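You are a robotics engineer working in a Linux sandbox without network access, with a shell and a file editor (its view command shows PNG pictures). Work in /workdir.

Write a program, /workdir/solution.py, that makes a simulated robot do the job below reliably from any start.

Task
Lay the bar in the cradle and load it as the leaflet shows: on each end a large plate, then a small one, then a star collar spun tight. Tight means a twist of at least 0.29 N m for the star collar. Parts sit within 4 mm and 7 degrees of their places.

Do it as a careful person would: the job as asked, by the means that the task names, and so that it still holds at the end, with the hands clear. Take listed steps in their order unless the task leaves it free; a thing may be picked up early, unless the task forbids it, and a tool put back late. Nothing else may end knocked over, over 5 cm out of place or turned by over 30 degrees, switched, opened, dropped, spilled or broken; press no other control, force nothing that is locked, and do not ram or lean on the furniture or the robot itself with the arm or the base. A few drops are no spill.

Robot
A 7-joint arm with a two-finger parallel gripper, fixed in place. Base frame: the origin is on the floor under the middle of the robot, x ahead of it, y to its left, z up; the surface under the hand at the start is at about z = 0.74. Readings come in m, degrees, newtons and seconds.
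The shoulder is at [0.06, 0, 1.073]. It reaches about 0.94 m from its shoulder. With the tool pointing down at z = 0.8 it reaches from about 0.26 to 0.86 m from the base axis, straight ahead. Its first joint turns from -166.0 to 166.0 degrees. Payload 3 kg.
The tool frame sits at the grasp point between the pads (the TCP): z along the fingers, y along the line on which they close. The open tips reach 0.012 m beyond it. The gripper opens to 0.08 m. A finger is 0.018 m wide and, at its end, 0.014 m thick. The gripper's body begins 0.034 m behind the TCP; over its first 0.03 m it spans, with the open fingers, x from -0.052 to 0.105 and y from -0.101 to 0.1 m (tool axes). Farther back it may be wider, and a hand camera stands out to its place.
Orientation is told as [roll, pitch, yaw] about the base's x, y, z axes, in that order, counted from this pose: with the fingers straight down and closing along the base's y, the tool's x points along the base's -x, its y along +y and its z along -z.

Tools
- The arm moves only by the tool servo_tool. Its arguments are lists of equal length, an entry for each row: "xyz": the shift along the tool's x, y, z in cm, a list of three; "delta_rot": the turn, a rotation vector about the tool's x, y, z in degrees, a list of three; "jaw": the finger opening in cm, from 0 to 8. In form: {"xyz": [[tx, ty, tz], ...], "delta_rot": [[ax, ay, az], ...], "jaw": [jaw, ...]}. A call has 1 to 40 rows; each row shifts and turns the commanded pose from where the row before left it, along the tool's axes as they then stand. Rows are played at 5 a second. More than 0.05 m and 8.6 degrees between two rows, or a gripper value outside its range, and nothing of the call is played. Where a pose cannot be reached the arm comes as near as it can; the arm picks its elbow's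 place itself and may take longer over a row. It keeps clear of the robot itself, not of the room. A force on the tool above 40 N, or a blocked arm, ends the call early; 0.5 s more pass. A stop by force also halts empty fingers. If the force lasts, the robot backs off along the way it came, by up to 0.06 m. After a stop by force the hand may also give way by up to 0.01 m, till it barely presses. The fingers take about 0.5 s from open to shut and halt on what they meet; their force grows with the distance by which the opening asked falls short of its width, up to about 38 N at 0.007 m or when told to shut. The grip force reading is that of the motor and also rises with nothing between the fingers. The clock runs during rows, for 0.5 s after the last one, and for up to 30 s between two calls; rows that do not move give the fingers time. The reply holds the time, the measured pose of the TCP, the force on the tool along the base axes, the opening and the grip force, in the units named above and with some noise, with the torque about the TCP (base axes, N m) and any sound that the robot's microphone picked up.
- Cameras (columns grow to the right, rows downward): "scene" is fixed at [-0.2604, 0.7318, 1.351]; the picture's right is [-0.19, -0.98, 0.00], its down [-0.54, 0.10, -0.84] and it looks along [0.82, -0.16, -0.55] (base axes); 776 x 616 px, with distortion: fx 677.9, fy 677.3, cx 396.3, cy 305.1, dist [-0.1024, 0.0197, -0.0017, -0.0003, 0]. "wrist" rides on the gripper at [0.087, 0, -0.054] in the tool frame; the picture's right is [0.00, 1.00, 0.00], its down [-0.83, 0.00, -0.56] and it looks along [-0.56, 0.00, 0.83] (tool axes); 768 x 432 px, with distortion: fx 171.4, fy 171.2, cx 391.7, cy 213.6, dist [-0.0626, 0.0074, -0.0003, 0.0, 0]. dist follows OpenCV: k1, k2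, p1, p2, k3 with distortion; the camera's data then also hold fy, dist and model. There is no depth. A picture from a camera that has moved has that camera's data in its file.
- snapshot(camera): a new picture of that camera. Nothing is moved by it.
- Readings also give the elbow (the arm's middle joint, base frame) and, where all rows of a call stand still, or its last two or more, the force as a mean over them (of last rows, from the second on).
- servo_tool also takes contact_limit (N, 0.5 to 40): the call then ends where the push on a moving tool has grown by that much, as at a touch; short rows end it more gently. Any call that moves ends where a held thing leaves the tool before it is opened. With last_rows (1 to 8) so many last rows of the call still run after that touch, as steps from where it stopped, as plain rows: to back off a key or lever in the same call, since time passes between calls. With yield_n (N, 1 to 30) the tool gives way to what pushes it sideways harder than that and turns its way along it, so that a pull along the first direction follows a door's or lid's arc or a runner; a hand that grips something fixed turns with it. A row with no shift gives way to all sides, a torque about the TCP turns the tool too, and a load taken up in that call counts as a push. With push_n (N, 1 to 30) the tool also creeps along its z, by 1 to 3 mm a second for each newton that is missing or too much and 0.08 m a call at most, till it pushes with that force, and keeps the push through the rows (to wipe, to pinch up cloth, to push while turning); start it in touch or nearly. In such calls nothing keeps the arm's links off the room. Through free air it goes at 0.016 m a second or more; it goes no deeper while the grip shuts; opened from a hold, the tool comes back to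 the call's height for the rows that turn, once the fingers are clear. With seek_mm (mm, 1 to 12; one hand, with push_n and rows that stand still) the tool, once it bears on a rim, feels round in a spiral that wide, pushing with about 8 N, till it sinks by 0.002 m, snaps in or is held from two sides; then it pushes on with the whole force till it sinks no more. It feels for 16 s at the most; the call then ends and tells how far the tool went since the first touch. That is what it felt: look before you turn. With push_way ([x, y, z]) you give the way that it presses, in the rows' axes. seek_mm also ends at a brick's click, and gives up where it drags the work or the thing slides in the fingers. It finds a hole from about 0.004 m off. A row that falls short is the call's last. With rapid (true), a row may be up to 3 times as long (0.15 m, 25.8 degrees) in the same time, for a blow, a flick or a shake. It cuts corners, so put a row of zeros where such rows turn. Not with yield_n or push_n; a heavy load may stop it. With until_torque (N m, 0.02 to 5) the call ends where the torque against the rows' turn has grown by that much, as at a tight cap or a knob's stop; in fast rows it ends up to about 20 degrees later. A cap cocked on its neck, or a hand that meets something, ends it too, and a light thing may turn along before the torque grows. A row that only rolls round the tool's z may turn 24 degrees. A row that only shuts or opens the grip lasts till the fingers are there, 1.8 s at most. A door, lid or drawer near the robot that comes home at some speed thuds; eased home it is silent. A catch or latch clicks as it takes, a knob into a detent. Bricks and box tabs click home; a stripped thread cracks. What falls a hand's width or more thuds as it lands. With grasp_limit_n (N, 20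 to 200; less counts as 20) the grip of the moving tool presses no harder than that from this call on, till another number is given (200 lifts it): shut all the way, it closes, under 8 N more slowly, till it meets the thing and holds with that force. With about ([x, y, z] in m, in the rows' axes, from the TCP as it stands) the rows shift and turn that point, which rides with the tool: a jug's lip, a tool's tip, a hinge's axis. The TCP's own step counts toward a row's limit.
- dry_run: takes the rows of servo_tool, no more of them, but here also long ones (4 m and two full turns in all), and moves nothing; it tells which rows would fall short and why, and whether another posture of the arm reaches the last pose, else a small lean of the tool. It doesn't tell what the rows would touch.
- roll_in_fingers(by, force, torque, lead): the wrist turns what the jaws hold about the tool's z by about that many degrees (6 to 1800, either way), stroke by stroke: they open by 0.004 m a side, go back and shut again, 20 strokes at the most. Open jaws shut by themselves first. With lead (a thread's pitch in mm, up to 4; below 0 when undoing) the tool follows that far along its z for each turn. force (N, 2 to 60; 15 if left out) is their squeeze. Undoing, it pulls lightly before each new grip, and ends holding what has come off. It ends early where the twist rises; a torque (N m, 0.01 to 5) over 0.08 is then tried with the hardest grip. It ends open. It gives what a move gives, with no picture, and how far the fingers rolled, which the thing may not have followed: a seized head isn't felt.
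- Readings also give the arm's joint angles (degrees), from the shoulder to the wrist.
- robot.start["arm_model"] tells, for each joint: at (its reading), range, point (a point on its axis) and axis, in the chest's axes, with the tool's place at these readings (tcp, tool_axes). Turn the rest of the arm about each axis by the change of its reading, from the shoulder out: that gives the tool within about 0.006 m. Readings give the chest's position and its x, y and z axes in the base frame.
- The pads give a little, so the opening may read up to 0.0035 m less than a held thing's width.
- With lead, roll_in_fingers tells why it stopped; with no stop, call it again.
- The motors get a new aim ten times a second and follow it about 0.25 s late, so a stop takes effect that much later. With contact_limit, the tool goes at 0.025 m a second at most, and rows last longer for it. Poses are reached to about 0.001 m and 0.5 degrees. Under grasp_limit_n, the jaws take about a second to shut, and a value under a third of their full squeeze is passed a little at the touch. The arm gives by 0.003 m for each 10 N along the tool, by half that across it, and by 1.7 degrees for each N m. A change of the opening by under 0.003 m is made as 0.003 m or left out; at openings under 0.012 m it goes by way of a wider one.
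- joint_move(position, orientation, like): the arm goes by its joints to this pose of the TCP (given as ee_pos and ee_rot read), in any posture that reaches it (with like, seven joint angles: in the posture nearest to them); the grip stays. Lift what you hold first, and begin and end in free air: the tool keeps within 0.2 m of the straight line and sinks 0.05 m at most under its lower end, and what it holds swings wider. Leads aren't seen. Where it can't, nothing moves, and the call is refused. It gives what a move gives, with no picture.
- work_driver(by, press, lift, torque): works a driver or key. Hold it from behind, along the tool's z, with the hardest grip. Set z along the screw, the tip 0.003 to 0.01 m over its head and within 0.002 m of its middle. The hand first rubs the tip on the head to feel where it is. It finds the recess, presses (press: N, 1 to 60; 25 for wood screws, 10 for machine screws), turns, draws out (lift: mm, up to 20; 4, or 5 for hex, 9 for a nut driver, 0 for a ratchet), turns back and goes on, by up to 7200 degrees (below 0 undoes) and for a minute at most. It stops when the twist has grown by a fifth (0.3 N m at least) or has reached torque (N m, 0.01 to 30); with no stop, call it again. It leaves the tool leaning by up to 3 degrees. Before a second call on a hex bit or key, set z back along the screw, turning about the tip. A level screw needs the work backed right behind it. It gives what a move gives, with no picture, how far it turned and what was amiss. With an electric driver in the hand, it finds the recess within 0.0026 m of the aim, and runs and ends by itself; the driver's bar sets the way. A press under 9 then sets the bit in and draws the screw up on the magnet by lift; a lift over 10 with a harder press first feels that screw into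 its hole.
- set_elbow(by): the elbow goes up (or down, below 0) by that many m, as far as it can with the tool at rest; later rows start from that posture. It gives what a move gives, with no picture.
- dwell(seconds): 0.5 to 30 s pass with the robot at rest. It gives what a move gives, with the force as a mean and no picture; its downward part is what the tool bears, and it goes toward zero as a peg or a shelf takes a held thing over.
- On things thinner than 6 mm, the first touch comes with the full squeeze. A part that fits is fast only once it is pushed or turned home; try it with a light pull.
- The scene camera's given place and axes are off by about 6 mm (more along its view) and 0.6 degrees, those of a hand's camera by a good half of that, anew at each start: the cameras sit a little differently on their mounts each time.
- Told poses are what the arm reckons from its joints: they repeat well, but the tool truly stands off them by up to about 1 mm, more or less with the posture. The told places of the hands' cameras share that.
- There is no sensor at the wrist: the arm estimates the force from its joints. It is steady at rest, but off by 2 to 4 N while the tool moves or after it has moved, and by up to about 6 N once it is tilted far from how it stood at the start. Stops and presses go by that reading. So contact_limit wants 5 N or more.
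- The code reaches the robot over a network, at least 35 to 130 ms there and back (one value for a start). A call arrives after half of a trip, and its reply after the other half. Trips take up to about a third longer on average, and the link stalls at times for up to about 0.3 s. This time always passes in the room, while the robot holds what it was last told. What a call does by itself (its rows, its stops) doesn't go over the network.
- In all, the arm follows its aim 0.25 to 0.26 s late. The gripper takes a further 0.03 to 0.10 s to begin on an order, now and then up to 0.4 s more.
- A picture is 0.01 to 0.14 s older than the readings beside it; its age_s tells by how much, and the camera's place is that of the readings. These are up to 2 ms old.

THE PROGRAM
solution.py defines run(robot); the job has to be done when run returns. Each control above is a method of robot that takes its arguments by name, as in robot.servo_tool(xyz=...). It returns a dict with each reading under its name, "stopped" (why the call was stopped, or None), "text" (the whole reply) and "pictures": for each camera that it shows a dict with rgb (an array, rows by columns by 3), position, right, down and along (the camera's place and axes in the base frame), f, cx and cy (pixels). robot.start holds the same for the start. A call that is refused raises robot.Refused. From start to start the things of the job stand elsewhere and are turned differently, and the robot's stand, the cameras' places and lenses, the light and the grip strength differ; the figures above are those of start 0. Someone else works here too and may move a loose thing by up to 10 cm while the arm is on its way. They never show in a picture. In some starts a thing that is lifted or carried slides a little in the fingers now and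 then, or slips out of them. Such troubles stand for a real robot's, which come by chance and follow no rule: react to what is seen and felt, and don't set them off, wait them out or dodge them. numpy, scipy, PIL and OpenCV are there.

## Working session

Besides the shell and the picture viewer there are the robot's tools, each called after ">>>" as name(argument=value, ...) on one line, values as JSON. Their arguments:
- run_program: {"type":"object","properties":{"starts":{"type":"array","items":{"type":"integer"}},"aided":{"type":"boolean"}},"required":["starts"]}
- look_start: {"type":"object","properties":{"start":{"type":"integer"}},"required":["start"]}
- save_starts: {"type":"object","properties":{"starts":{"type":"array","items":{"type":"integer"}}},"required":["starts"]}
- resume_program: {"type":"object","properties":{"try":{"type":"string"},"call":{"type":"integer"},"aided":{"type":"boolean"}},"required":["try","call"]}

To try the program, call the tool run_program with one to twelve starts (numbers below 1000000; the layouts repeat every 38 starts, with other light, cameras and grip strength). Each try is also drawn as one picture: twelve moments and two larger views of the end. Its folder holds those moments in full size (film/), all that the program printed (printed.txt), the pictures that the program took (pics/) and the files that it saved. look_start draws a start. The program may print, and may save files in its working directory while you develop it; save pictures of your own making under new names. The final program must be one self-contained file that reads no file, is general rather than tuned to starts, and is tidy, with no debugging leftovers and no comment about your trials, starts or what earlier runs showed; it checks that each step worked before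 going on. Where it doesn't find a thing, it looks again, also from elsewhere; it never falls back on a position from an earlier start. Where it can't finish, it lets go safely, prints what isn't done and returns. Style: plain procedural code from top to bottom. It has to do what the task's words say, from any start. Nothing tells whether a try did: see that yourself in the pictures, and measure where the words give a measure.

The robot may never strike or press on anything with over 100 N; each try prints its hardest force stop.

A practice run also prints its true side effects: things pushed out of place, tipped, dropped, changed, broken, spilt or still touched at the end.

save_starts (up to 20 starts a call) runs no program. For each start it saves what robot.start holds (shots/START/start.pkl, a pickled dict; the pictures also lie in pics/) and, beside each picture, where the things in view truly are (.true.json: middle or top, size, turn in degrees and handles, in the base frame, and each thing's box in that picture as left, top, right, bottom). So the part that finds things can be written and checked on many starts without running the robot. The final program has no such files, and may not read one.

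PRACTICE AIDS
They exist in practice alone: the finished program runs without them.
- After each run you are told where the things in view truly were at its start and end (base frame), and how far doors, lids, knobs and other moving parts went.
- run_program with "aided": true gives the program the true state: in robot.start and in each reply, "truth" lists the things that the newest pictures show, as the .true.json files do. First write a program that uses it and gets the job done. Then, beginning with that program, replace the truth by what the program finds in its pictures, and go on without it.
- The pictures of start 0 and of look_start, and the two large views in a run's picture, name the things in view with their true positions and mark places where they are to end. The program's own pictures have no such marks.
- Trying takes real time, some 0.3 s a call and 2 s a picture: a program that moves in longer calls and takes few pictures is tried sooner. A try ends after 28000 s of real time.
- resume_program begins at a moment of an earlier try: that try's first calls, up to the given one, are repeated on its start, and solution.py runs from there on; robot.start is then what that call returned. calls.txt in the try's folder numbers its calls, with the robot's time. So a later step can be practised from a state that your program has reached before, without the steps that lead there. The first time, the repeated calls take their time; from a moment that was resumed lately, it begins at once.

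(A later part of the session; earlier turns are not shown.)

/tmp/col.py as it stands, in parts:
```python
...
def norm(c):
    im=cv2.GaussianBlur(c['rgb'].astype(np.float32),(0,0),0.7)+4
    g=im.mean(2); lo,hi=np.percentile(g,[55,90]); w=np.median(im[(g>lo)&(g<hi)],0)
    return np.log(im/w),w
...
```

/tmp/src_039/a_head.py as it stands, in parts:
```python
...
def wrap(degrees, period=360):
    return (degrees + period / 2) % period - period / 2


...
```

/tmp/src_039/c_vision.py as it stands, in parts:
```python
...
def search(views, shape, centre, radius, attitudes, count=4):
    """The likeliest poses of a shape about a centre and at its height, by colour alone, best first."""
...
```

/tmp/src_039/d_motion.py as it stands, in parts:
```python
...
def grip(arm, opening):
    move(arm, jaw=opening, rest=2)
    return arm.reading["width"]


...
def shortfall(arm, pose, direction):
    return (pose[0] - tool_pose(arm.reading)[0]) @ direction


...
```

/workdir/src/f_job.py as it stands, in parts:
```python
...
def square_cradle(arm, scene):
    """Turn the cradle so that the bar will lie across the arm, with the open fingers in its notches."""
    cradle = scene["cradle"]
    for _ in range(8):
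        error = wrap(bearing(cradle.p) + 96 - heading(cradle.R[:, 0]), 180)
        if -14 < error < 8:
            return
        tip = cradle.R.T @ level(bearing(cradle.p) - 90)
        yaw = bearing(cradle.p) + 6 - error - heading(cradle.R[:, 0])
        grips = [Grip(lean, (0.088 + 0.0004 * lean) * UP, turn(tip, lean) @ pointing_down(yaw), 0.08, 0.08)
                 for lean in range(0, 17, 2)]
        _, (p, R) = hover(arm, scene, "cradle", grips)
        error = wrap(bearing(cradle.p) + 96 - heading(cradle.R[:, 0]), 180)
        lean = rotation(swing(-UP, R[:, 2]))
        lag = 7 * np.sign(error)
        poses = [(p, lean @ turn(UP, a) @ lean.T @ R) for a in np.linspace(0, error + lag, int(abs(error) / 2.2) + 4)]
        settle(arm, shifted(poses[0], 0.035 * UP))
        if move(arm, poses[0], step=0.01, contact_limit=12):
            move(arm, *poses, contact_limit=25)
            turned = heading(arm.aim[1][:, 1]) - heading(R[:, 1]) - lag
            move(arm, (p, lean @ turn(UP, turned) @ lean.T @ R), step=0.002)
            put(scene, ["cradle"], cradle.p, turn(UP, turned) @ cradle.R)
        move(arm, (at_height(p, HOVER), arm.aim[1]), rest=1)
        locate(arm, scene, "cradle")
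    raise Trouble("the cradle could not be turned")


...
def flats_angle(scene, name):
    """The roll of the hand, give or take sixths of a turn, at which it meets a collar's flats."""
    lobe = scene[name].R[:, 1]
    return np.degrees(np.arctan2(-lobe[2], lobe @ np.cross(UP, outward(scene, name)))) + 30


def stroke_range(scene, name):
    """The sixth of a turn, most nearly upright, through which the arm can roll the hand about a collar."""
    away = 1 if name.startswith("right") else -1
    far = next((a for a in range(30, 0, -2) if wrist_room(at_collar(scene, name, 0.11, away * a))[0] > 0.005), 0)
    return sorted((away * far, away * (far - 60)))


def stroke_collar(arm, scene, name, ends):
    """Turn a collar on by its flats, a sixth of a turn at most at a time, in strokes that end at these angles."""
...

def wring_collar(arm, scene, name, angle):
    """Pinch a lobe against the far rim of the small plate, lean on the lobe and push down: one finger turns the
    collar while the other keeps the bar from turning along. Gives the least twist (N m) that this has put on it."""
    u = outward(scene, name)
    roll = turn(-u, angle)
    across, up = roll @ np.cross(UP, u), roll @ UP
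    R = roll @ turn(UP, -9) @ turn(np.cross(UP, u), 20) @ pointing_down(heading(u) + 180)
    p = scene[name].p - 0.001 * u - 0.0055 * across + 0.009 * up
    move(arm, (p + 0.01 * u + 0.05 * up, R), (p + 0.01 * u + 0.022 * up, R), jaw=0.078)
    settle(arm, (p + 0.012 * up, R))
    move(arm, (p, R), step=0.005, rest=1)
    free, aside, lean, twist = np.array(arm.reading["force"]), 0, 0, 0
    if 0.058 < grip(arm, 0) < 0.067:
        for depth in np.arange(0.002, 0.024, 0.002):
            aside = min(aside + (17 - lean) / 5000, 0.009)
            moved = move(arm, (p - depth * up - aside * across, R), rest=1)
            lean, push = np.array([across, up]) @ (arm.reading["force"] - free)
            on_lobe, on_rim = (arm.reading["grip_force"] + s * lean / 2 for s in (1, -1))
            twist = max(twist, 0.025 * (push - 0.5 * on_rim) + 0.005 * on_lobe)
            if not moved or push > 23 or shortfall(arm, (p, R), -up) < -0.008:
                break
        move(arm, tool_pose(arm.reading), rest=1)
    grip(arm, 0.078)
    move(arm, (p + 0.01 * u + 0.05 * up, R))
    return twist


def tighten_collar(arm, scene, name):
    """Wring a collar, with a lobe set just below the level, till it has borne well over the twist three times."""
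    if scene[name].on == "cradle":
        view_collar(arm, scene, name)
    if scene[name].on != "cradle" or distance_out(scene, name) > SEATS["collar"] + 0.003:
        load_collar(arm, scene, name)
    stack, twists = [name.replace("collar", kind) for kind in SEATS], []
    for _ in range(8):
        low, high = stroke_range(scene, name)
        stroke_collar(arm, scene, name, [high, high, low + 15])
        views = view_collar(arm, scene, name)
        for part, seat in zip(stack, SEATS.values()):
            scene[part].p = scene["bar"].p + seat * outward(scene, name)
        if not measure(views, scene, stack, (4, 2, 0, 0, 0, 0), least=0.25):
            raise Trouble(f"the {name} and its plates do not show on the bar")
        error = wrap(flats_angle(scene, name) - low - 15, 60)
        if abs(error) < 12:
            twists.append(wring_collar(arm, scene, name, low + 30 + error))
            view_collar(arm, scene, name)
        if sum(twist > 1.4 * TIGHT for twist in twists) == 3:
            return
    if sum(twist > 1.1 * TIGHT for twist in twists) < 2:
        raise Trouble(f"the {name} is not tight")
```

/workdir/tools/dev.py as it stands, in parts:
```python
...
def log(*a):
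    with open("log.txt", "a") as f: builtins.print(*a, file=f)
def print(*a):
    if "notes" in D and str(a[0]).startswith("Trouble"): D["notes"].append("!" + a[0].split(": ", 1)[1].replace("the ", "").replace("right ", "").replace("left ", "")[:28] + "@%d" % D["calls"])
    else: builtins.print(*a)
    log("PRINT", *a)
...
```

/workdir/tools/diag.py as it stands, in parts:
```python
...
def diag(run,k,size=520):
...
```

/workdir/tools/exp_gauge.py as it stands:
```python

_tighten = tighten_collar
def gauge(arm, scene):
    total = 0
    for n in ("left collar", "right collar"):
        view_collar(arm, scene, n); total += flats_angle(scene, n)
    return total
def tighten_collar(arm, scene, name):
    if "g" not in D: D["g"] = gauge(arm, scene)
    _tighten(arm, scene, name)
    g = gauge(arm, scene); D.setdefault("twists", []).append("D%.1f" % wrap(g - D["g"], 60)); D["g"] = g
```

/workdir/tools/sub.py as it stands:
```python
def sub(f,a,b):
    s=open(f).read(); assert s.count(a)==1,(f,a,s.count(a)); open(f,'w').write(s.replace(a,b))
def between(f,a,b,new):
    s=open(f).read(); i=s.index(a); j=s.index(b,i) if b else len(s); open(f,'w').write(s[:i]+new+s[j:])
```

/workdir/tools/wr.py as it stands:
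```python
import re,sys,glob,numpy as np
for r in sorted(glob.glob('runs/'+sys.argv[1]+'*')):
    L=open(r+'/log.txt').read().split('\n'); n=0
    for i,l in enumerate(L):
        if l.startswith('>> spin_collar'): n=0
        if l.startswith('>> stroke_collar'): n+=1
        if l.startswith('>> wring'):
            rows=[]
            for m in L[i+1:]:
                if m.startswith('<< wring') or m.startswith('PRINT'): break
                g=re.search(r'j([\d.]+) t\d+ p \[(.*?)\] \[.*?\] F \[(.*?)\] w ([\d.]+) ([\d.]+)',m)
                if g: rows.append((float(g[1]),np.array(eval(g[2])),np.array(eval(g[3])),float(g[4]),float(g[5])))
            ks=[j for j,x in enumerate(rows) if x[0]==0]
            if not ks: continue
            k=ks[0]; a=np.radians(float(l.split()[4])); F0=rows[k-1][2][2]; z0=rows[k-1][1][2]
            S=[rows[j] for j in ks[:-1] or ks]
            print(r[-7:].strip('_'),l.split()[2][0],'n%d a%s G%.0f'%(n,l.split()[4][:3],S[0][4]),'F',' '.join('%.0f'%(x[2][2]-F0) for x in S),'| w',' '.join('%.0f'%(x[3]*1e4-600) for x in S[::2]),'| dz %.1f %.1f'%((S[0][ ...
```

>>> resume_program(try="039_start62", call=636, aided=true)

```text
start 62: the program ran to its end; ended at 1921 s after 489 calls; force stops 0; side effects: none; picture: runs/049_start62/film.png
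truly, at the start (base frame, m): dumbbell cradle middle [0.489, 0.593, 0.788], turned 33.0 degrees; dumbbell bar middle [0.294, 0.54, 0.762], turned -123.0 degrees; large weight plate middle [0.167, 0.712, 0.794], turned 50.0 degrees; small weight plate middle [0.129, 0.748, 0.784], turned -130.0 degrees; large weight plate middle [0.518, 0.378, 0.794], turned -150.0 degrees; small weight plate middle [0.541, 0.332, 0.784], turned 29.0 degrees; star collar middle [0.088, 0.781, 0.772], turned 133.0 degrees; star collar middle [0.568, 0.287, 0.772], turned -67.0 degrees; plate stand middle [0.128, 0.747, 0.751], turned -40.0 degrees
truly, at the end (base frame, m): dumbbell cradle middle [0.453, 0.561, 0.788], turned -22.0 degrees; dumbbell bar middle [0.451, 0.561, 0.825], turned -112.0 degrees; large weight plate middle [0.389, 0.586, 0.826], turned -112.0 degrees; small weight plate middle [0.377, 0.59, 0.826], turned -112.0 degrees; large weight plate middle [0.514, 0.535, 0.825], turned -112.0 degrees; small weight plate middle [0.526, 0.531, 0.824], turned -112.0 degrees; star collar middle [0.364, 0.596, 0.825], turned -112.0 degrees; star collar middle [0.539, 0.525, 0.825], turned -112.0 degrees; plate stand middle [0.542, 0.332, 0.751], turned -60.0 degrees; leaflet middle [0.579, 0.791, 0.873], turned -45.0 degrees
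calls 937 real 1489 l0.48 l0.52 l0.00 l0.54 D11.0 r0.35 r0.38 r0.36 r0.39 r0.34 r0.35 r0.38 r0.38 D2.2
```

```bash
cd /workdir && python tools/wr.py 049; grep "MEASURE.*collar\|wring" runs/049_start62/log.txt | cut -c1-150 | head -50
```

```text
start62 l n1 a-6. G38 F -0 5 10 15 18 20 21 22 23 26 | w 40 33 33 26 19 | dz 0.1 -6.0
start62 l n2 a-5. G38 F 1 5 14 17 20 24 28 | w 33 26 26 26 | dz 0.0 -0.8
start62 l n3 a-1. G38 F 5 | w -26 | dz 4.1 4.1
start62 l n4 a-0. G38 F 6 12 16 21 26 | w -8 -12 -12 | dz 3.9 3.8
start62 r n5 a-15 G38 F -2 2 5 7 11 16 17 21 24 | w 30 26 26 23 19 | dz -1.1 -2.9
start62 r n6 a-14 G38 F -3 2 4 9 13 16 21 23 23 26 | w 26 26 26 26 19 | dz -0.7 -3.7
start62 r n7 a-19 G38 F -1 3 8 11 15 18 22 24 | w 40 37 37 33 | dz -0.3 -1.6
start62 r n8 a-15 G38 F 0 4 9 12 15 19 22 26 | w 33 30 30 26 | dz -0.5 -0.9
start62 r n9 a-15 G38 F -1 4 8 10 14 17 21 24 | w 26 26 23 23 | dz -0.1 -1.7
start62 r n10 a-18 G38 F 3 6 11 15 20 24 | w -2 -2 -5 | dz 1.5 1.5
start62 r n11 a-15 G38 F -0 2 8 10 16 17 22 25 | w 33 30 30 30 | dz -0.2 -1.0
start62 r n12 a-23 G38 F 4 7 11 17 21 25 | w -12 -12 -12 | dz 1.3 0.7
MEASURE#1 True 0.67 moved 1.4 left collar err ax -0.3 lat 1.0 z -1.9 yaw 0.1 tilt 90
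MEASURE#3 True 0.70 moved 0.4 right collar err ax 1.2 lat 0.4 z -0.6 yaw 0.2 tilt 90
MEASURE#5 True 0.68 moved 0.3 left collar err ax -1.5 lat 1.2 z -1.7 yaw 0.0 tilt 90
MEASURE#7 True 0.67 moved 0.6 left collar err ax 0.3 lat 0.8 z -1.2 yaw -0.1 tilt 90
>> wring_collar left collar -6.319750219979625 call 480
<< wring_collar 0.47731091973704987
MEASURE#10 True 0.60 moved 0.5 left collar err ax -2.4 lat 0.7 z -2.6 yaw -0.5 tilt 90
MEASURE#12 True 0.65 moved 0.6 left collar err ax 0.0 lat 0.7 z -1.2 yaw 0.3 tilt 90
>> wring_collar left collar -5.862442028220478 call 521
<< wring_collar 0.5246052880971706
MEASURE#15 True 0.67 moved 0.4 left collar err ax 0.1 lat 1.0 z -0.3 yaw -0.3 tilt 90
MEASURE#17 True 0.65 moved 0.5 left collar err ax 0.4 lat 0.5 z -1.1 yaw 0.5 tilt 90
>> wring_collar left collar -1.393732099228032 call 559
<< wring_collar 0
MEASURE#20 True 0.64 moved 1.7 left collar err ax 0.2 lat 1.3 z -1.1 yaw 0.7 tilt 90
MEASURE#22 True 0.65 moved 0.7 left collar err ax -0.4 lat 1.1 z -1.2 yaw 0.3 tilt 90
>> wring_collar left collar -0.1577701678706518 call 590
<< wring_collar 0.5421512322161277
MEASURE#25 True 0.66 moved 0.4 left collar err ax 0.2 lat 1.0 z -0.6 yaw -0.0 tilt 90
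MEASURE#27 True 0.59 moved 0.6 left collar err ax -2.3 lat 0.8 z -2.5 yaw -0.1 tilt 90
MEASURE#29 True 0.68 moved 0.2 right collar err ax 1.2 lat 0.6 z -0.5 yaw -0.1 tilt 90
MEASURE#31 True 0.67 moved 0.3 right collar err ax 1.1 lat 0.6 z -0.8 yaw -0.0 tilt 90
MEASURE#33 True 0.69 moved 0.5 right collar err ax 1.1 lat 0.8 z -0.6 yaw 0.0 tilt 90
>> wring_collar right collar -15.187656527353425 call 638
<< wring_collar 0.3480454547808277
MEASURE#36 True 0.65 moved 0.4 right collar err ax 1.2 lat 0.2 z -0.6 yaw 0.9 tilt 90
MEASURE#38 True 0.65 moved 0.4 right collar err ax 0.2 lat 0.2 z -1.2 yaw 0.5 tilt 90
>> wring_collar right collar -14.925554516270154 call 678
<< wring_collar 0.38335203543511953
MEASURE#41 True 0.64 moved 0.1 right collar err ax 0.3 lat 0.7 z -0.6 yaw 0.4 tilt 90
MEASURE#43 True 0.69 moved 0.5 right collar err ax 0.9 lat 0.7 z 0.1 yaw -0.6 tilt 90
>> wring_collar right collar -19.258397809981275 call 719
<< wring_collar 0.3624157168144594
MEASURE#46 True 0.72 moved 0.2 right collar err ax 0.6 lat 0.1 z -1.4 yaw 0.3 tilt 90
MEASURE#48 True 0.68 moved 0.4 right collar err ax 0.7 lat 0.7 z -1.4 yaw 1.1 tilt 90
>> wring_collar right collar -15.0647332659007 call 758
<< wring_collar 0.3917475487455149
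MEASURE#51 True 0.67 moved 0.3 right collar err ax 0.9 lat 1.0 z -0.7 yaw 0.8 tilt 90
MEASURE#53 True 0.69 moved 0.6 right collar err ax -0.4 lat 0.6 z -2.2 yaw 0.6 tilt 90
>> wring_collar right collar -15.043106330330218 call 797
<< wring_collar 0.34311905981173063
MEASURE#56 True 0.68 moved 0.4 right collar err ax 0.2 lat 0.9 z -1.2 yaw 0.3 tilt 90
MEASURE#58 True 0.71 moved 0.6 right collar err ax 0.3 lat 0.5 z -1.2 yaw -0.3 tilt 90
>> wring_collar right collar -18.93293891610314 call 836
<< wring_collar 0.34564690240318385
MEASURE#61 True 0.72 moved 0.5 right collar err ax 0.3 lat 0.4 z -0.8 yaw -0.1 tilt 90
MEASURE#63 True 0.71 moved 0.6 right collar err ax 0.9 lat 0.2 z -0.7 yaw 0.7 tilt 90
>> wring_collar right collar -15.800040291169637 call 873
<< wring_collar 0.38276210944537126
MEASURE#66 True 0.69 moved 0.4 right collar err ax 0.8 lat 0.9 z -0.6 yaw 0.3 tilt 90
```

```bash
cd /workdir && cat > tools/wr2.py <<'E'
import re,sys,glob,numpy as np
from scipy.spatial.transform import Rotation as Ro
for r in sorted(glob.glob('runs/'+sys.argv[1]+'*')):
    L=open(r+'/log.txt').read().split('\n')
    for i,l in enumerate(L):
        if l.startswith('>> wring'):
            rows=[]; res=''
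            for m in L[i+1:]:
                if m.startswith('<< wring') or m.startswith('PRINT'): res=m.split()[-1][:4]; break
                g=re.search(r'j([\d.]+) t\d+ p \[(.*?)\] \[(.*?)\] F \[(.*?)\] w ([\d.]+) ([\d.]+)',m)
                if g: rows.append((float(g[1]),np.array(eval(g[2])),np.array(eval(g[4])),float(g[5]),float(g[6]),eval(g[3])))
            ks=[j for j,x in enumerate(rows) if x[0]==0]
            if not ks: continue
            k=ks[0]; R=Ro.from_euler('xyz',rows[k-1][5],degrees=True).as_matrix()@np.diag([-1,1,-1])
            a=np.radians(float(l.split()[4])); h=np.arctan2(R[1,0],R[0,0])
            # tool axes -> bar axes
            A=Ro.from_rotvec([0,0,-9],degrees=True).as_matrix()@Ro.from_rotvec([0,20,0],degrees=True).as_matrix()@Ro.from_rotvec([0,0,180],degrees=True).as_matrix()@np.diag([-1,1,-1])
            B=R@A.T
            S=[rows[j] for j in ks[:-1] or ks]; F=np.array([(x[2]-rows[k-1][2])@B for x in S]); P=np.array([(x[1]-rows[k-1][1])@B for x in S])*1e3
            f=lambda v:' '.join('%.0f'%x for x in v)
            if len(sys.argv)>2:
                print(r[-7:].strip('_'),l.split()[2][0],'a%.0f G%.0f'%(np.degrees(a),S[0][4]),res,'pre',f((rows[k-1][2]-rows[0][2])@B),'w',f([x[3]*1e4-600 for x in S[::3]]))
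                print('     F ax',f(F[::2,0]),'| lat',f(F[:,1]),'| up',f(F[:,2]),'\n     P ax',f(P[::2,0]),'| lat',f(P[:,1]),'| up',f(P[:,2]))
            else:
                j=F[:,2].argmax(); print(r[-7:].strip('_'),l.split()[2][0],'a%.0f G%.0f'%(np.degrees(a),S[0][4]),res,'w%.0f'%(S[0][3]*1e4-600),'F',f(F[j]),'lift %.0f end'%P[0,2],f(P[-1]))
E
python tools/wr2.py 049 v | head -27
```

```text
start62 l a-6 G38 0.47 pre 0 1 1 w 40 33 26 19
     F ax 0 0 0 2 2 | lat -1 8 15 17 19 17 18 15 19 18 | up -0 4 9 13 16 18 20 20 21 24 
     P ax 0 1 1 1 2 | lat -1 -2 -2 -2 -2 -2 -2 -2 -3 -3 | up 0 0 0 0 -0 -1 -3 -4 -5 -6
start62 l a-6 G38 0.52 pre -1 1 -2 w 33 26 26
     F ax -2 -1 -1 -0 | lat -5 2 14 19 18 20 19 | up 1 5 12 15 18 22 26 
     P ax -0 0 0 0 | lat -1 -2 -3 -3 -3 -3 -3 | up 0 0 0 -0 -0 -1 -1
start62 l a-1 G38 0 pre 1 1 -1 w -26
     F ax 1 | lat -8 | up 5 
     P ax 1 | lat -3 | up 4
start62 l a-0 G38 0.54 pre 0 2 1 w -8 -12
     F ax 1 3 3 | lat -4 7 12 16 21 | up 5 12 16 21 26 
     P ax 1 1 1 | lat -3 -4 -5 -5 -5 | up 4 4 4 4 4
start62 r a-15 G38 0.34 pre 1 1 2 w 30 26 23
     F ax -0 2 1 -0 -0 | lat -3 2 8 11 10 7 6 6 3 | up -2 2 3 5 9 14 16 20 24 
     P ax 0 0 0 1 1 | lat -1 -2 -3 -3 -3 -3 -3 -3 -3 | up -1 -1 -0 -1 -1 -1 -1 -2 -2
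start62 r a-15 G38 0.38 pre -0 0 1 w 26 26 26 19
     F ax -0 -0 -1 -3 -3 | lat -4 1 7 9 9 8 5 4 4 4 | up -2 2 2 7 11 15 20 22 22 25 
     P ax 0 1 1 1 1 | lat -1 -2 -3 -3 -3 -3 -3 -3 -2 -2 | up -0 -0 -0 -0 -0 -0 -1 -1 -2 -3
start62 r a-19 G38 0.36 pre -1 1 0 w 40 37 33
     F ax -1 -2 -2 -3 | lat -3 5 7 10 13 10 8 7 | up -0 2 6 8 12 16 20 24 
     P ax -0 -0 -0 0 | lat -1 -2 -2 -2 -2 -3 -2 -2 | up -0 -0 -0 0 -0 -0 -1 -1
start62 r a-15 G38 0.39 pre 0 -1 1 w 33 30 26
     F ax -1 -2 -1 -3 | lat -5 1 4 9 9 5 5 2 | up 2 4 8 10 13 18 22 26 
     P ax -0 -0 -0 -0 | lat -1 -2 -2 -3 -3 -3 -3 -3 | up -0 -0 0 0 0 0 -0 -0
start62 r a-15 G38 0.34 pre 0 -1 -1 w 26 26 23
     F ax -0 -1 -1 -3 | lat -3 2 7 10 9 9 6 5 | up -0 3 6 8 12 15 21 23 
     P ax -0 0 0 1 | lat -1 -1 -2 -2 -2 -2 -2 -2 | up 0 0 0 0 0 -0 -1 -1
```

```bash
cd /workdir && python - <<'E'
exec(open('tools/sub.py').read())
f='src/f_job.py'
sub(f,'''def wring_collar(arm, scene, name, angle):
    """Pinch a lobe against the far rim of the small plate, lean on the lobe and push down: one finger turns the
    collar while the other keeps the bar from turning along. Gives the least twist (N m) that this has put on it."""
''','''def wring_collar(arm, scene, name, angle, dip):
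    """Pinch a lobe that dips below the hand's level against the far rim of the small plate, lean on the lobe and
    push down: one finger turns the collar while the other keeps the bar from turning along.
    Gives the least twist (N m) that this has put on the collar."""
''')
sub(f,'if 0.058 < grip(arm, 0) < 0.067:','if 0.061 < grip(arm, 0) < 0.067:')
sub(f,'aside = min(aside + (17 - lean) / 5000, 0.009)','aside += (17 - lean) / 4500')
sub(f,'0.025 * (push - 0.5 * on_rim) + 0.005 * on_lobe)','0.025 * (push - 0.5 * on_rim) + 0.019 * np.radians(dip) * on_lobe)')
sub(f,'if not moved or push > 23 or shortfall(arm, (p, R), -up) < -0.008:','if not moved or push > 23 or np.linalg.norm(arm.reading["ee_pos"] - p) > 0.009:')
sub(f,'''    """Wring a collar, with a lobe set just below the level, till it has borne well over the twist three times."""''','''    """Wring a collar till it has borne well over the twist asked for three times."""''')
sub(f,'''    for _ in range(8):
        low, high = stroke_range(scene, name)
        stroke_collar(arm, scene, name, [high, high, low + 15])''','''    for dip in (15, 12, 15, 9) * 2:
        low, high = stroke_range(scene, name)
        stroke_collar(arm, scene, name, [high, high, low + dip + 3])''')
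sub(f,'''        error = wrap(flats_angle(scene, name) - low - 15, 60)
        if abs(error) < 12:
            twists.append(wring_collar(arm, scene, name, low + 30 + error))''','''        error = wrap(flats_angle(scene, name) - low - dip, 60)
        if abs(error) < 12:
            twists.append(wring_collar(arm, scene, name, low + 30 + error, dip))''')
E
./build.sh dev tools/exp_gauge.py
```

```text
1314 solution.py
```

>>> run_program(starts=[60,66,67,100,101,102,103,104,105,106,107,108], aided=true)

```text
start 60: the program ran to its end; ended at 1461 s after 865 calls; force stops 2, the hardest at 40 N; side effects: none; picture: runs/050_start60/film.png
truly, at the start (base frame, m): dumbbell cradle middle [0.511, 0.399, 0.788], turned -155.0 degrees; dumbbell bar middle [0.412, 0.298, 0.762], turned -130.0 degrees; large weight plate middle [0.286, 0.614, 0.794], turned 41.0 degrees; small weight plate middle [0.255, 0.656, 0.784], turned -140.0 degrees; large weight plate middle [0.612, 0.261, 0.794], turned -102.0 degrees; small weight plate middle [0.662, 0.247, 0.784], turned 78.0 degrees; star collar middle [0.22, 0.695, 0.772], turned 124.0 degrees; star collar middle [0.713, 0.238, 0.772], turned -18.0 degrees; plate stand middle [0.254, 0.655, 0.751], turned -50.0 degrees
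truly, at the end (base frame, m): dumbbell cradle middle [0.481, 0.401, 0.788], turned 146.0 degrees; dumbbell bar middle [0.482, 0.4, 0.825], turned -124.0 degrees; large weight plate middle [0.426, 0.438, 0.824], turned -124.0 degrees; small weight plate middle [0.416, 0.445, 0.824], turned -124.0 degrees; large weight plate middle [0.538, 0.362, 0.824], turned -124.0 degrees; small weight plate middle [0.548, 0.355, 0.824], turned -124.0 degrees; star collar middle [0.404, 0.454, 0.825], turned -124.0 degrees; star collar middle [0.56, 0.347, 0.825], turned -124.0 degrees; plate stand middle [0.661, 0.248, 0.751], turned -12.0 degrees; leaflet middle [0.619, 0.579, 0.873], turned -45.0 degrees
Trouble with the right collar: the right collar slipped out of the fingers.
The dumbbell is loaded and both collars are tight.
calls 865 real 3686 r0.45 r0.42 r0.50 D10.9 l0.52 l0.56 l0.47 D14.3

start 66: the program ran to its end; ended at 1901 s after 1043 calls; force stops 0; side effects: none; picture: runs/050_start66/film.png
truly, at the start (base frame, m): dumbbell cradle middle [0.39, 0.665, 0.788], turned -155.0 degrees; dumbbell bar middle [0.284, 0.543, 0.762], turned -131.0 degrees; large weight plate middle [0.142, 0.729, 0.794], turned 25.0 degrees; small weight plate middle [0.123, 0.778, 0.784], turned -155.0 degrees; large weight plate middle [0.514, 0.478, 0.794], turned -116.0 degrees; small weight plate middle [0.559, 0.452, 0.784], turned 63.0 degrees; star collar middle [0.101, 0.825, 0.772], turned 108.0 degrees; star collar middle [0.606, 0.43, 0.772], turned -33.0 degrees
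truly, at the end (base frame, m): dumbbell cradle middle [0.373, 0.62, 0.788], turned 166.0 degrees; dumbbell bar middle [0.373, 0.62, 0.825], turned -104.0 degrees; large weight plate middle [0.307, 0.637, 0.826], turned -104.0 degrees; small weight plate middle [0.295, 0.64, 0.826], turned -104.0 degrees; large weight plate middle [0.438, 0.603, 0.824], turned -104.0 degrees; small weight plate middle [0.45, 0.6, 0.824], turned -104.0 degrees; star collar middle [0.281, 0.643, 0.825], turned -104.0 degrees; star collar middle [0.464, 0.597, 0.825], turned -104.0 degrees; leaflet middle [0.58, 0.773, 0.873], turned -47.0 degrees; plate stand middle [0.56, 0.453, 0.751], turned -26.0 degrees
The dumbbell is loaded and both collars are tight.
calls 1043 real 4122 r0.00 r0.00 r0.00 r0.32 r0.00 r0.30 r0.00 r0.41 D2.4 l0.44 l0.34 l0.56 l0.51 D10.9

start 67: the program ran to its end; ended at 1435 s after 872 calls; force stops 1, the hardest at 40 N; side effects: none; picture: runs/050_start67/film.png
truly, at the start (base frame, m): dumbbell cradle middle [0.373, 0.542, 0.788], turned -165.0 degrees; dumbbell bar middle [0.209, 0.502, 0.762], turned -134.0 degrees; large weight plate middle [0.143, 0.725, 0.794], turned 38.0 degrees; small weight plate middle [0.114, 0.768, 0.784], turned -143.0 degrees; large weight plate middle [0.469, 0.368, 0.794], turned -139.0 degrees; small weight plate middle [0.501, 0.327, 0.784], turned 41.0 degrees; star collar middle [0.082, 0.808, 0.772], turned 121.0 degrees; star collar middle [0.536, 0.288, 0.772], turned -56.0 degrees
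truly, at the end (base frame, m): dumbbell cradle middle [0.357, 0.521, 0.788], turned 158.0 degrees; dumbbell bar middle [0.356, 0.522, 0.825], turned -113.0 degrees; large weight plate middle [0.293, 0.547, 0.825], turned -113.0 degrees; small weight plate middle [0.282, 0.552, 0.825], turned -113.0 degrees; large weight plate middle [0.418, 0.495, 0.825], turned -113.0 degrees; small weight plate middle [0.429, 0.49, 0.824], turned -113.0 degrees; star collar middle [0.269, 0.559, 0.825], turned -113.0 degrees; star collar middle [0.443, 0.485, 0.825], turned -113.0 degrees; plate stand middle [0.502, 0.327, 0.751], turned -49.0 degrees; leaflet middle [0.473, 0.756, 0.873], turned -45.0 degrees
The dumbbell is loaded and both collars are tight.
calls 872 real 3438 r0.40 r0.49 r0.50 r0.41 D14.0 l0.43 l0.42 l0.45 D11.0

start 100: the program ran to its end; ended at 1784 s after 1076 calls; force stops 0; side effects: none; picture: runs/050_start100/film.png
truly, at the start (base frame, m): dumbbell cradle middle [0.489, 0.593, 0.788], turned 33.0 degrees; dumbbell bar middle [0.294, 0.54, 0.762], turned -123.0 degrees; large weight plate middle [0.167, 0.712, 0.794], turned 50.0 degrees; small weight plate middle [0.129, 0.748, 0.784], turned -130.0 degrees; large weight plate middle [0.518, 0.378, 0.794], turned -150.0 degrees; small weight plate middle [0.541, 0.332, 0.784], turned 29.0 degrees; star collar middle [0.088, 0.781, 0.772], turned 133.0 degrees; star collar middle [0.568, 0.287, 0.772], turned -67.0 degrees; plate stand middle [0.542, 0.332, 0.751], turned -61.0 degrees
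truly, at the end (base frame, m): dumbbell cradle middle [0.449, 0.559, 0.788], turned -28.0 degrees; dumbbell bar middle [0.448, 0.559, 0.825], turned -118.0 degrees; large weight plate middle [0.388, 0.591, 0.826], turned -118.0 degrees; small weight plate middle [0.378, 0.596, 0.826], turned -118.0 degrees; large weight plate middle [0.507, 0.527, 0.824], turned -118.0 degrees; small weight plate middle [0.518, 0.521, 0.824], turned -118.0 degrees; star collar middle [0.365, 0.603, 0.825], turned -118.0 degrees; star collar middle [0.532, 0.515, 0.825], turned -118.0 degrees; plate stand middle [0.542, 0.332, 0.751], turned -61.0 degrees; leaflet middle [0.579, 0.791, 0.873], turned -45.0 degrees
The dumbbell is loaded and both collars are tight.
calls 1076 real 4035 r0.30 r0.34 r0.32 r0.43 r0.39 r0.37 r0.39 r0.38 D9.1 l0.36 l0.41 l0.44 l0.45 D9.7

start 101: the program ran to its end; ended at 483 s after 233 calls; force stops 0; side effects: none; picture: runs/050_start101/film.png
truly, at the start (base frame, m): dumbbell cradle middle [0.395, 0.679, 0.788], turned 162.0 degrees; dumbbell bar middle [0.335, 0.506, 0.762], turned -145.0 degrees; large weight plate middle [0.201, 0.696, 0.794], turned 41.0 degrees; small weight plate middle [0.169, 0.737, 0.784], turned -139.0 degrees; large weight plate middle [0.602, 0.468, 0.794], turned -160.0 degrees; small weight plate middle [0.617, 0.418, 0.784], turned 20.0 degrees; star collar middle [0.134, 0.775, 0.772], turned 125.0 degrees; star collar middle [0.636, 0.37, 0.772], turned -76.0 degrees; plate stand middle [0.169, 0.736, 0.751], turned -49.0 degrees
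truly, at the end (base frame, m): dumbbell cradle middle [0.376, 0.604, 0.788], turned 162.0 degrees; dumbbell bar middle [0.377, 0.604, 0.825], turned -109.0 degrees; large weight plate middle [0.313, 0.625, 0.824], turned 71.0 degrees; small weight plate middle [0.169, 0.737, 0.784], turned -139.0 degrees; large weight plate middle [0.441, 0.582, 0.824], turned -109.0 degrees; small weight plate middle [0.48, 0.402, 0.776], turned -96.0 degrees; star collar middle [0.134, 0.775, 0.772], turned -55.0 degrees; star collar middle [0.636, 0.369, 0.772], turned 111.0 degrees; plate stand middle [0.618, 0.418, 0.751], turned -70.0 degrees; leaflet middle [0.614, 0.756, 0.873], turned -45.0 degrees
Trouble with the right small plate: stopped in row 5: the held thing left the tool; the commanded pose is now the measured one.
Trouble with the right small plate: the place is out of reach.
Trouble with the right small plate: the place is out of reach.
Trouble with the right small plate: the place is out of reach.
Trouble with the right small plate: the place is out of reach.
Trouble with the right small plate: the place is out of reach.
Trouble with the right small plate: the place is out of reach.
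Stopped: the right small plate could not be put in its place. Not done: load the right small plate, load the left small plate, load the right collar, load the left collar, tighten the right collar, tighten the left collar
calls 233 real 986

start 102: the program ran to its end; ended at 1369 s after 819 calls; force stops 0; side effects: none; picture: runs/050_start102/film.png
truly, at the start (base frame, m): dumbbell cradle middle [0.366, 0.549, 0.788], turned 11.0 degrees; dumbbell bar middle [0.247, 0.467, 0.762], turned -135.0 degrees; large weight plate middle [0.17, 0.745, 0.794], turned 60.0 degrees; small weight plate middle [0.127, 0.774, 0.784], turned -120.0 degrees; large weight plate middle [0.501, 0.376, 0.794], turned -135.0 degrees; small weight plate middle [0.536, 0.337, 0.784], turned 44.0 degrees; star collar middle [0.081, 0.799, 0.772], turned 143.0 degrees; star collar middle [0.573, 0.301, 0.772], turned -52.0 degrees; plate stand middle [0.536, 0.338, 0.751], turned -46.0 degrees
truly, at the end (base frame, m): dumbbell cradle middle [0.35, 0.529, 0.788], turned -14.0 degrees; dumbbell bar middle [0.352, 0.529, 0.825], turned -105.0 degrees; large weight plate middle [0.286, 0.547, 0.824], turned 75.0 degrees; small weight plate middle [0.275, 0.55, 0.824], turned 75.0 degrees; large weight plate middle [0.417, 0.512, 0.824], turned 75.0 degrees; small weight plate middle [0.429, 0.509, 0.824], turned 75.0 degrees; star collar middle [0.26, 0.553, 0.825], turned 75.0 degrees; star collar middle [0.443, 0.505, 0.825], turned 75.0 degrees; leaflet middle [0.544, 0.685, 0.873], turned -45.0 degrees; plate stand middle [0.537, 0.338, 0.751], turned -46.0 degrees
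The dumbbell is loaded and both collars are tight.
calls 819 real 3518 r0.49 r0.45 r0.46 D12.2 l0.63 l0.46 l0.48 D8.8

start 103: the program ran to its end; ended at 1406 s after 811 calls; force stops 0; side effects: none; picture: runs/050_start103/film.png
truly, at the start (base frame, m): dumbbell cradle middle [0.453, 0.523, 0.788], turned -45.0 degrees; dumbbell bar middle [0.326, 0.447, 0.762], turned -139.0 degrees; large weight plate middle [0.224, 0.72, 0.794], turned 78.0 degrees; small weight plate middle [0.174, 0.734, 0.784], turned -102.0 degrees; large weight plate middle [0.609, 0.35, 0.794], turned -132.0 degrees; small weight plate middle [0.646, 0.313, 0.784], turned 48.0 degrees; star collar middle [0.123, 0.744, 0.772], turned 161.0 degrees; star collar middle [0.685, 0.279, 0.772], turned -49.0 degrees; plate stand middle [0.646, 0.314, 0.751], turned -42.0 degrees
truly, at the end (base frame, m): dumbbell cradle middle [0.439, 0.502, 0.788], turned -34.0 degrees; dumbbell bar middle [0.44, 0.501, 0.825], turned -125.0 degrees; large weight plate middle [0.384, 0.539, 0.825], turned 55.0 degrees; small weight plate middle [0.374, 0.546, 0.825], turned -125.0 degrees; large weight plate middle [0.495, 0.463, 0.824], turned -125.0 degrees; small weight plate middle [0.505, 0.456, 0.824], turned -125.0 degrees; star collar middle [0.362, 0.555, 0.825], turned -125.0 degrees; star collar middle [0.517, 0.447, 0.825], turned 55.0 degrees; leaflet middle [0.666, 0.611, 0.873], turned -44.0 degrees; plate stand middle [0.646, 0.314, 0.751], turned -42.0 degrees
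The dumbbell is loaded and both collars are tight.
calls 811 real 3271 r0.47 r0.43 r0.47 D11.8 l0.47 l0.49 l0.57 D12.6

start 104: the program ran to its end; ended at 1566 s after 891 calls; force stops 0; side effects: none; picture: runs/050_start104/film.png
truly, at the start (base frame, m): dumbbell cradle middle [0.39, 0.665, 0.788], turned -155.0 degrees; dumbbell bar middle [0.284, 0.543, 0.762], turned -131.0 degrees; large weight plate middle [0.142, 0.729, 0.794], turned 25.0 degrees; small weight plate middle [0.123, 0.778, 0.784], turned -156.0 degrees; large weight plate middle [0.514, 0.477, 0.794], turned -116.0 degrees; small weight plate middle [0.559, 0.452, 0.784], turned 63.0 degrees; star collar middle [0.101, 0.824, 0.772], turned 108.0 degrees; star collar middle [0.606, 0.429, 0.772], turned -33.0 degrees; plate stand middle [0.56, 0.453, 0.751], turned -26.0 degrees
truly, at the end (base frame, m): dumbbell cradle middle [0.361, 0.608, 0.788], turned 173.0 degrees; dumbbell bar middle [0.361, 0.608, 0.825], turned -98.0 degrees; large weight plate middle [0.294, 0.618, 0.825], turned -98.0 degrees; small weight plate middle [0.282, 0.62, 0.825], turned -98.0 degrees; large weight plate middle [0.428, 0.598, 0.826], turned -98.0 degrees; small weight plate middle [0.44, 0.596, 0.825], turned -98.0 degrees; star collar middle [0.267, 0.621, 0.825], turned 82.0 degrees; star collar middle [0.454, 0.594, 0.825], turned -98.0 degrees; leaflet middle [0.58, 0.773, 0.873], turned -47.0 degrees; plate stand middle [0.56, 0.452, 0.751], turned -26.0 degrees
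The dumbbell is loaded and both collars are tight.
calls 891 real 3698 r0.44 r0.40 r0.46 r0.35 r0.47 D14.6 l0.49 l0.42 l0.51 D13.9

start 105: the program ran to its end; ended at 1585 s after 923 calls; force stops 0; side effects: none; picture: runs/050_start105/film.png
truly, at the start (base frame, m): dumbbell cradle middle [0.373, 0.542, 0.788], turned -165.0 degrees; dumbbell bar middle [0.209, 0.502, 0.762], turned -134.0 degrees; large weight plate middle [0.143, 0.725, 0.794], turned 38.0 degrees; small weight plate middle [0.114, 0.768, 0.784], turned -143.0 degrees; large weight plate middle [0.469, 0.368, 0.794], turned -139.0 degrees; small weight plate middle [0.501, 0.327, 0.784], turned 41.0 degrees; star collar middle [0.082, 0.808, 0.772], turned 121.0 degrees; star collar middle [0.536, 0.288, 0.772], turned -56.0 degrees; plate stand middle [0.113, 0.767, 0.751], turned -52.0 degrees
truly, at the end (base frame, m): dumbbell cradle middle [0.354, 0.526, 0.788], turned 165.0 degrees; dumbbell bar middle [0.355, 0.526, 0.825], turned -105.0 degrees; large weight plate middle [0.29, 0.544, 0.826], turned -105.0 degrees; small weight plate middle [0.278, 0.547, 0.826], turned -105.0 degrees; large weight plate middle [0.42, 0.508, 0.824], turned -105.0 degrees; small weight plate middle [0.432, 0.505, 0.824], turned -105.0 degrees; star collar middle [0.264, 0.551, 0.825], turned -105.0 degrees; star collar middle [0.447, 0.501, 0.825], turned -105.0 degrees; plate stand middle [0.503, 0.326, 0.751], turned -49.0 degrees; leaflet middle [0.473, 0.756, 0.873], turned -45.0 degrees
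The dumbbell is loaded and both collars are tight.
calls 923 real 3857 r0.46 r0.37 r0.42 r0.35 r0.44 D19.0 l0.45 l0.39 l0.44 l0.41 D8.8

start 106: the program ran to its end; ended at 1838 s after 1096 calls; force stops 0; side effects: none; picture: runs/050_start106/film.png
truly, at the start (base frame, m): dumbbell cradle middle [0.467, 0.646, 0.788], turned 55.0 degrees; dumbbell bar middle [0.384, 0.523, 0.762], turned -143.0 degrees; large weight plate middle [0.26, 0.688, 0.794], turned 44.0 degrees; small weight plate middle [0.226, 0.727, 0.784], turned -137.0 degrees; large weight plate middle [0.739, 0.393, 0.794], turned -118.0 degrees; small weight plate middle [0.784, 0.365, 0.784], turned 61.0 degrees; star collar middle [0.189, 0.764, 0.772], turned 127.0 degrees; star collar middle [0.83, 0.341, 0.772], turned -35.0 degrees
truly, at the end (base frame, m): dumbbell cradle middle [0.428, 0.586, 0.788], turned -24.0 degrees; dumbbell bar middle [0.427, 0.587, 0.825], turned -115.0 degrees; large weight plate middle [0.365, 0.614, 0.825], turned -115.0 degrees; small weight plate middle [0.354, 0.619, 0.825], turned -115.0 degrees; large weight plate middle [0.488, 0.558, 0.825], turned -115.0 degrees; small weight plate middle [0.499, 0.553, 0.825], turned -115.0 degrees; star collar middle [0.341, 0.626, 0.825], turned -115.0 degrees; star collar middle [0.513, 0.547, 0.825], turned -115.0 degrees; leaflet middle [0.637, 0.794, 0.873], turned -47.0 degrees; plate stand middle [0.772, 0.378, 0.751], turned -28.0 degrees; plate stand middle [0.225, 0.727, 0.751], turned -46.0 degrees
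Trouble with the right large plate: the right large plate slipped out of the fingers.
The dumbbell is loaded and both collars are tight.
calls 1096 real 4444 r0.38 r0.36 r0.35 r0.35 r0.34 r0.35 r0.00 r0.45 D8.0 l0.42 l0.41 l0.00 l0.50 D9.7

start 107: the program ran to its end; ended at 1773 s after 1007 calls; force stops 0; side effects: none; picture: runs/050_start107/film.png
truly, at the start (base frame, m): dumbbell cradle middle [0.626, 0.385, 0.788], turned 127.0 degrees; dumbbell bar middle [0.404, 0.362, 0.762], turned -126.0 degrees; large weight plate middle [0.342, 0.669, 0.794], turned 38.0 degrees; small weight plate middle [0.312, 0.712, 0.784], turned -142.0 degrees; large weight plate middle [0.647, 0.186, 0.794], turned -127.0 degrees; small weight plate middle [0.687, 0.153, 0.784], turned 53.0 degrees; star collar middle [0.279, 0.752, 0.772], turned 122.0 degrees; star collar middle [0.73, 0.123, 0.772], turned -43.0 degrees; plate stand middle [0.688, 0.154, 0.751], turned -37.0 degrees
truly, at the end (base frame, m): dumbbell cradle middle [0.603, 0.376, 0.788], turned 129.0 degrees; dumbbell bar middle [0.604, 0.375, 0.825], turned -142.0 degrees; large weight plate middle [0.562, 0.428, 0.825], turned -142.0 degrees; small weight plate middle [0.555, 0.438, 0.825], turned -142.0 degrees; large weight plate middle [0.645, 0.321, 0.826], turned -142.0 degrees; small weight plate middle [0.652, 0.312, 0.826], turned -142.0 degrees; star collar middle [0.545, 0.449, 0.825], turned 38.0 degrees; star collar middle [0.662, 0.3, 0.825], turned -142.0 degrees; plate stand middle [0.688, 0.154, 0.751], turned -37.0 degrees; leaflet middle [0.685, 0.614, 0.873], turned -45.0 degrees
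The dumbbell is loaded and both collars are tight.
calls 1007 real 4296 r0.40 r0.33 r0.39 r0.38 r0.38 r0.37 r0.44 r0.30 D11.1 l0.44 l0.54 l0.42 D8.1

start 108: the program ran to its end; ended at 1579 s after 879 calls; force stops 0; side effects: none; picture: runs/050_start108/film.png
truly, at the start (base frame, m): dumbbell cradle middle [0.457, 0.529, 0.788], turned -18.0 degrees; dumbbell bar middle [0.336, 0.425, 0.762], turned -134.0 degrees; large weight plate middle [0.197, 0.709, 0.794], turned 43.0 degrees; small weight plate middle [0.164, 0.749, 0.784], turned -138.0 degrees; large weight plate middle [0.495, 0.278, 0.794], turned -134.0 degrees; small weight plate middle [0.53, 0.24, 0.784], turned 46.0 degrees; star collar middle [0.128, 0.787, 0.772], turned 126.0 degrees; star collar middle [0.568, 0.205, 0.772], turned -50.0 degrees; plate stand middle [0.531, 0.241, 0.751], turned -44.0 degrees; leaflet middle [0.579, 0.72, 0.873], turned -45.0 degrees; plate stand middle [0.163, 0.749, 0.751], turned -48.0 degrees
truly, at the end (base frame, m): dumbbell cradle middle [0.442, 0.506, 0.788], turned -18.0 degrees; dumbbell bar middle [0.443, 0.506, 0.825], turned -109.0 degrees; large weight plate middle [0.379, 0.528, 0.826], turned -109.0 degrees; small weight plate middle [0.367, 0.532, 0.826], turned -109.0 degrees; large weight plate middle [0.506, 0.483, 0.825], turned -109.0 degrees; small weight plate middle [0.518, 0.479, 0.825], turned -109.0 degrees; star collar middle [0.353, 0.537, 0.825], turned -109.0 degrees; star collar middle [0.532, 0.475, 0.825], turned -109.0 degrees; leaflet middle [0.579, 0.72, 0.873], turned -45.0 degrees; plate stand middle [0.531, 0.24, 0.751], turned -44.0 degrees
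The dumbbell is loaded and both collars are tight.
calls 879 real 3691 r0.41 r0.46 r0.44 D12.4 l0.45 l0.38 l0.56 l0.39 l0.48 D8.7
```

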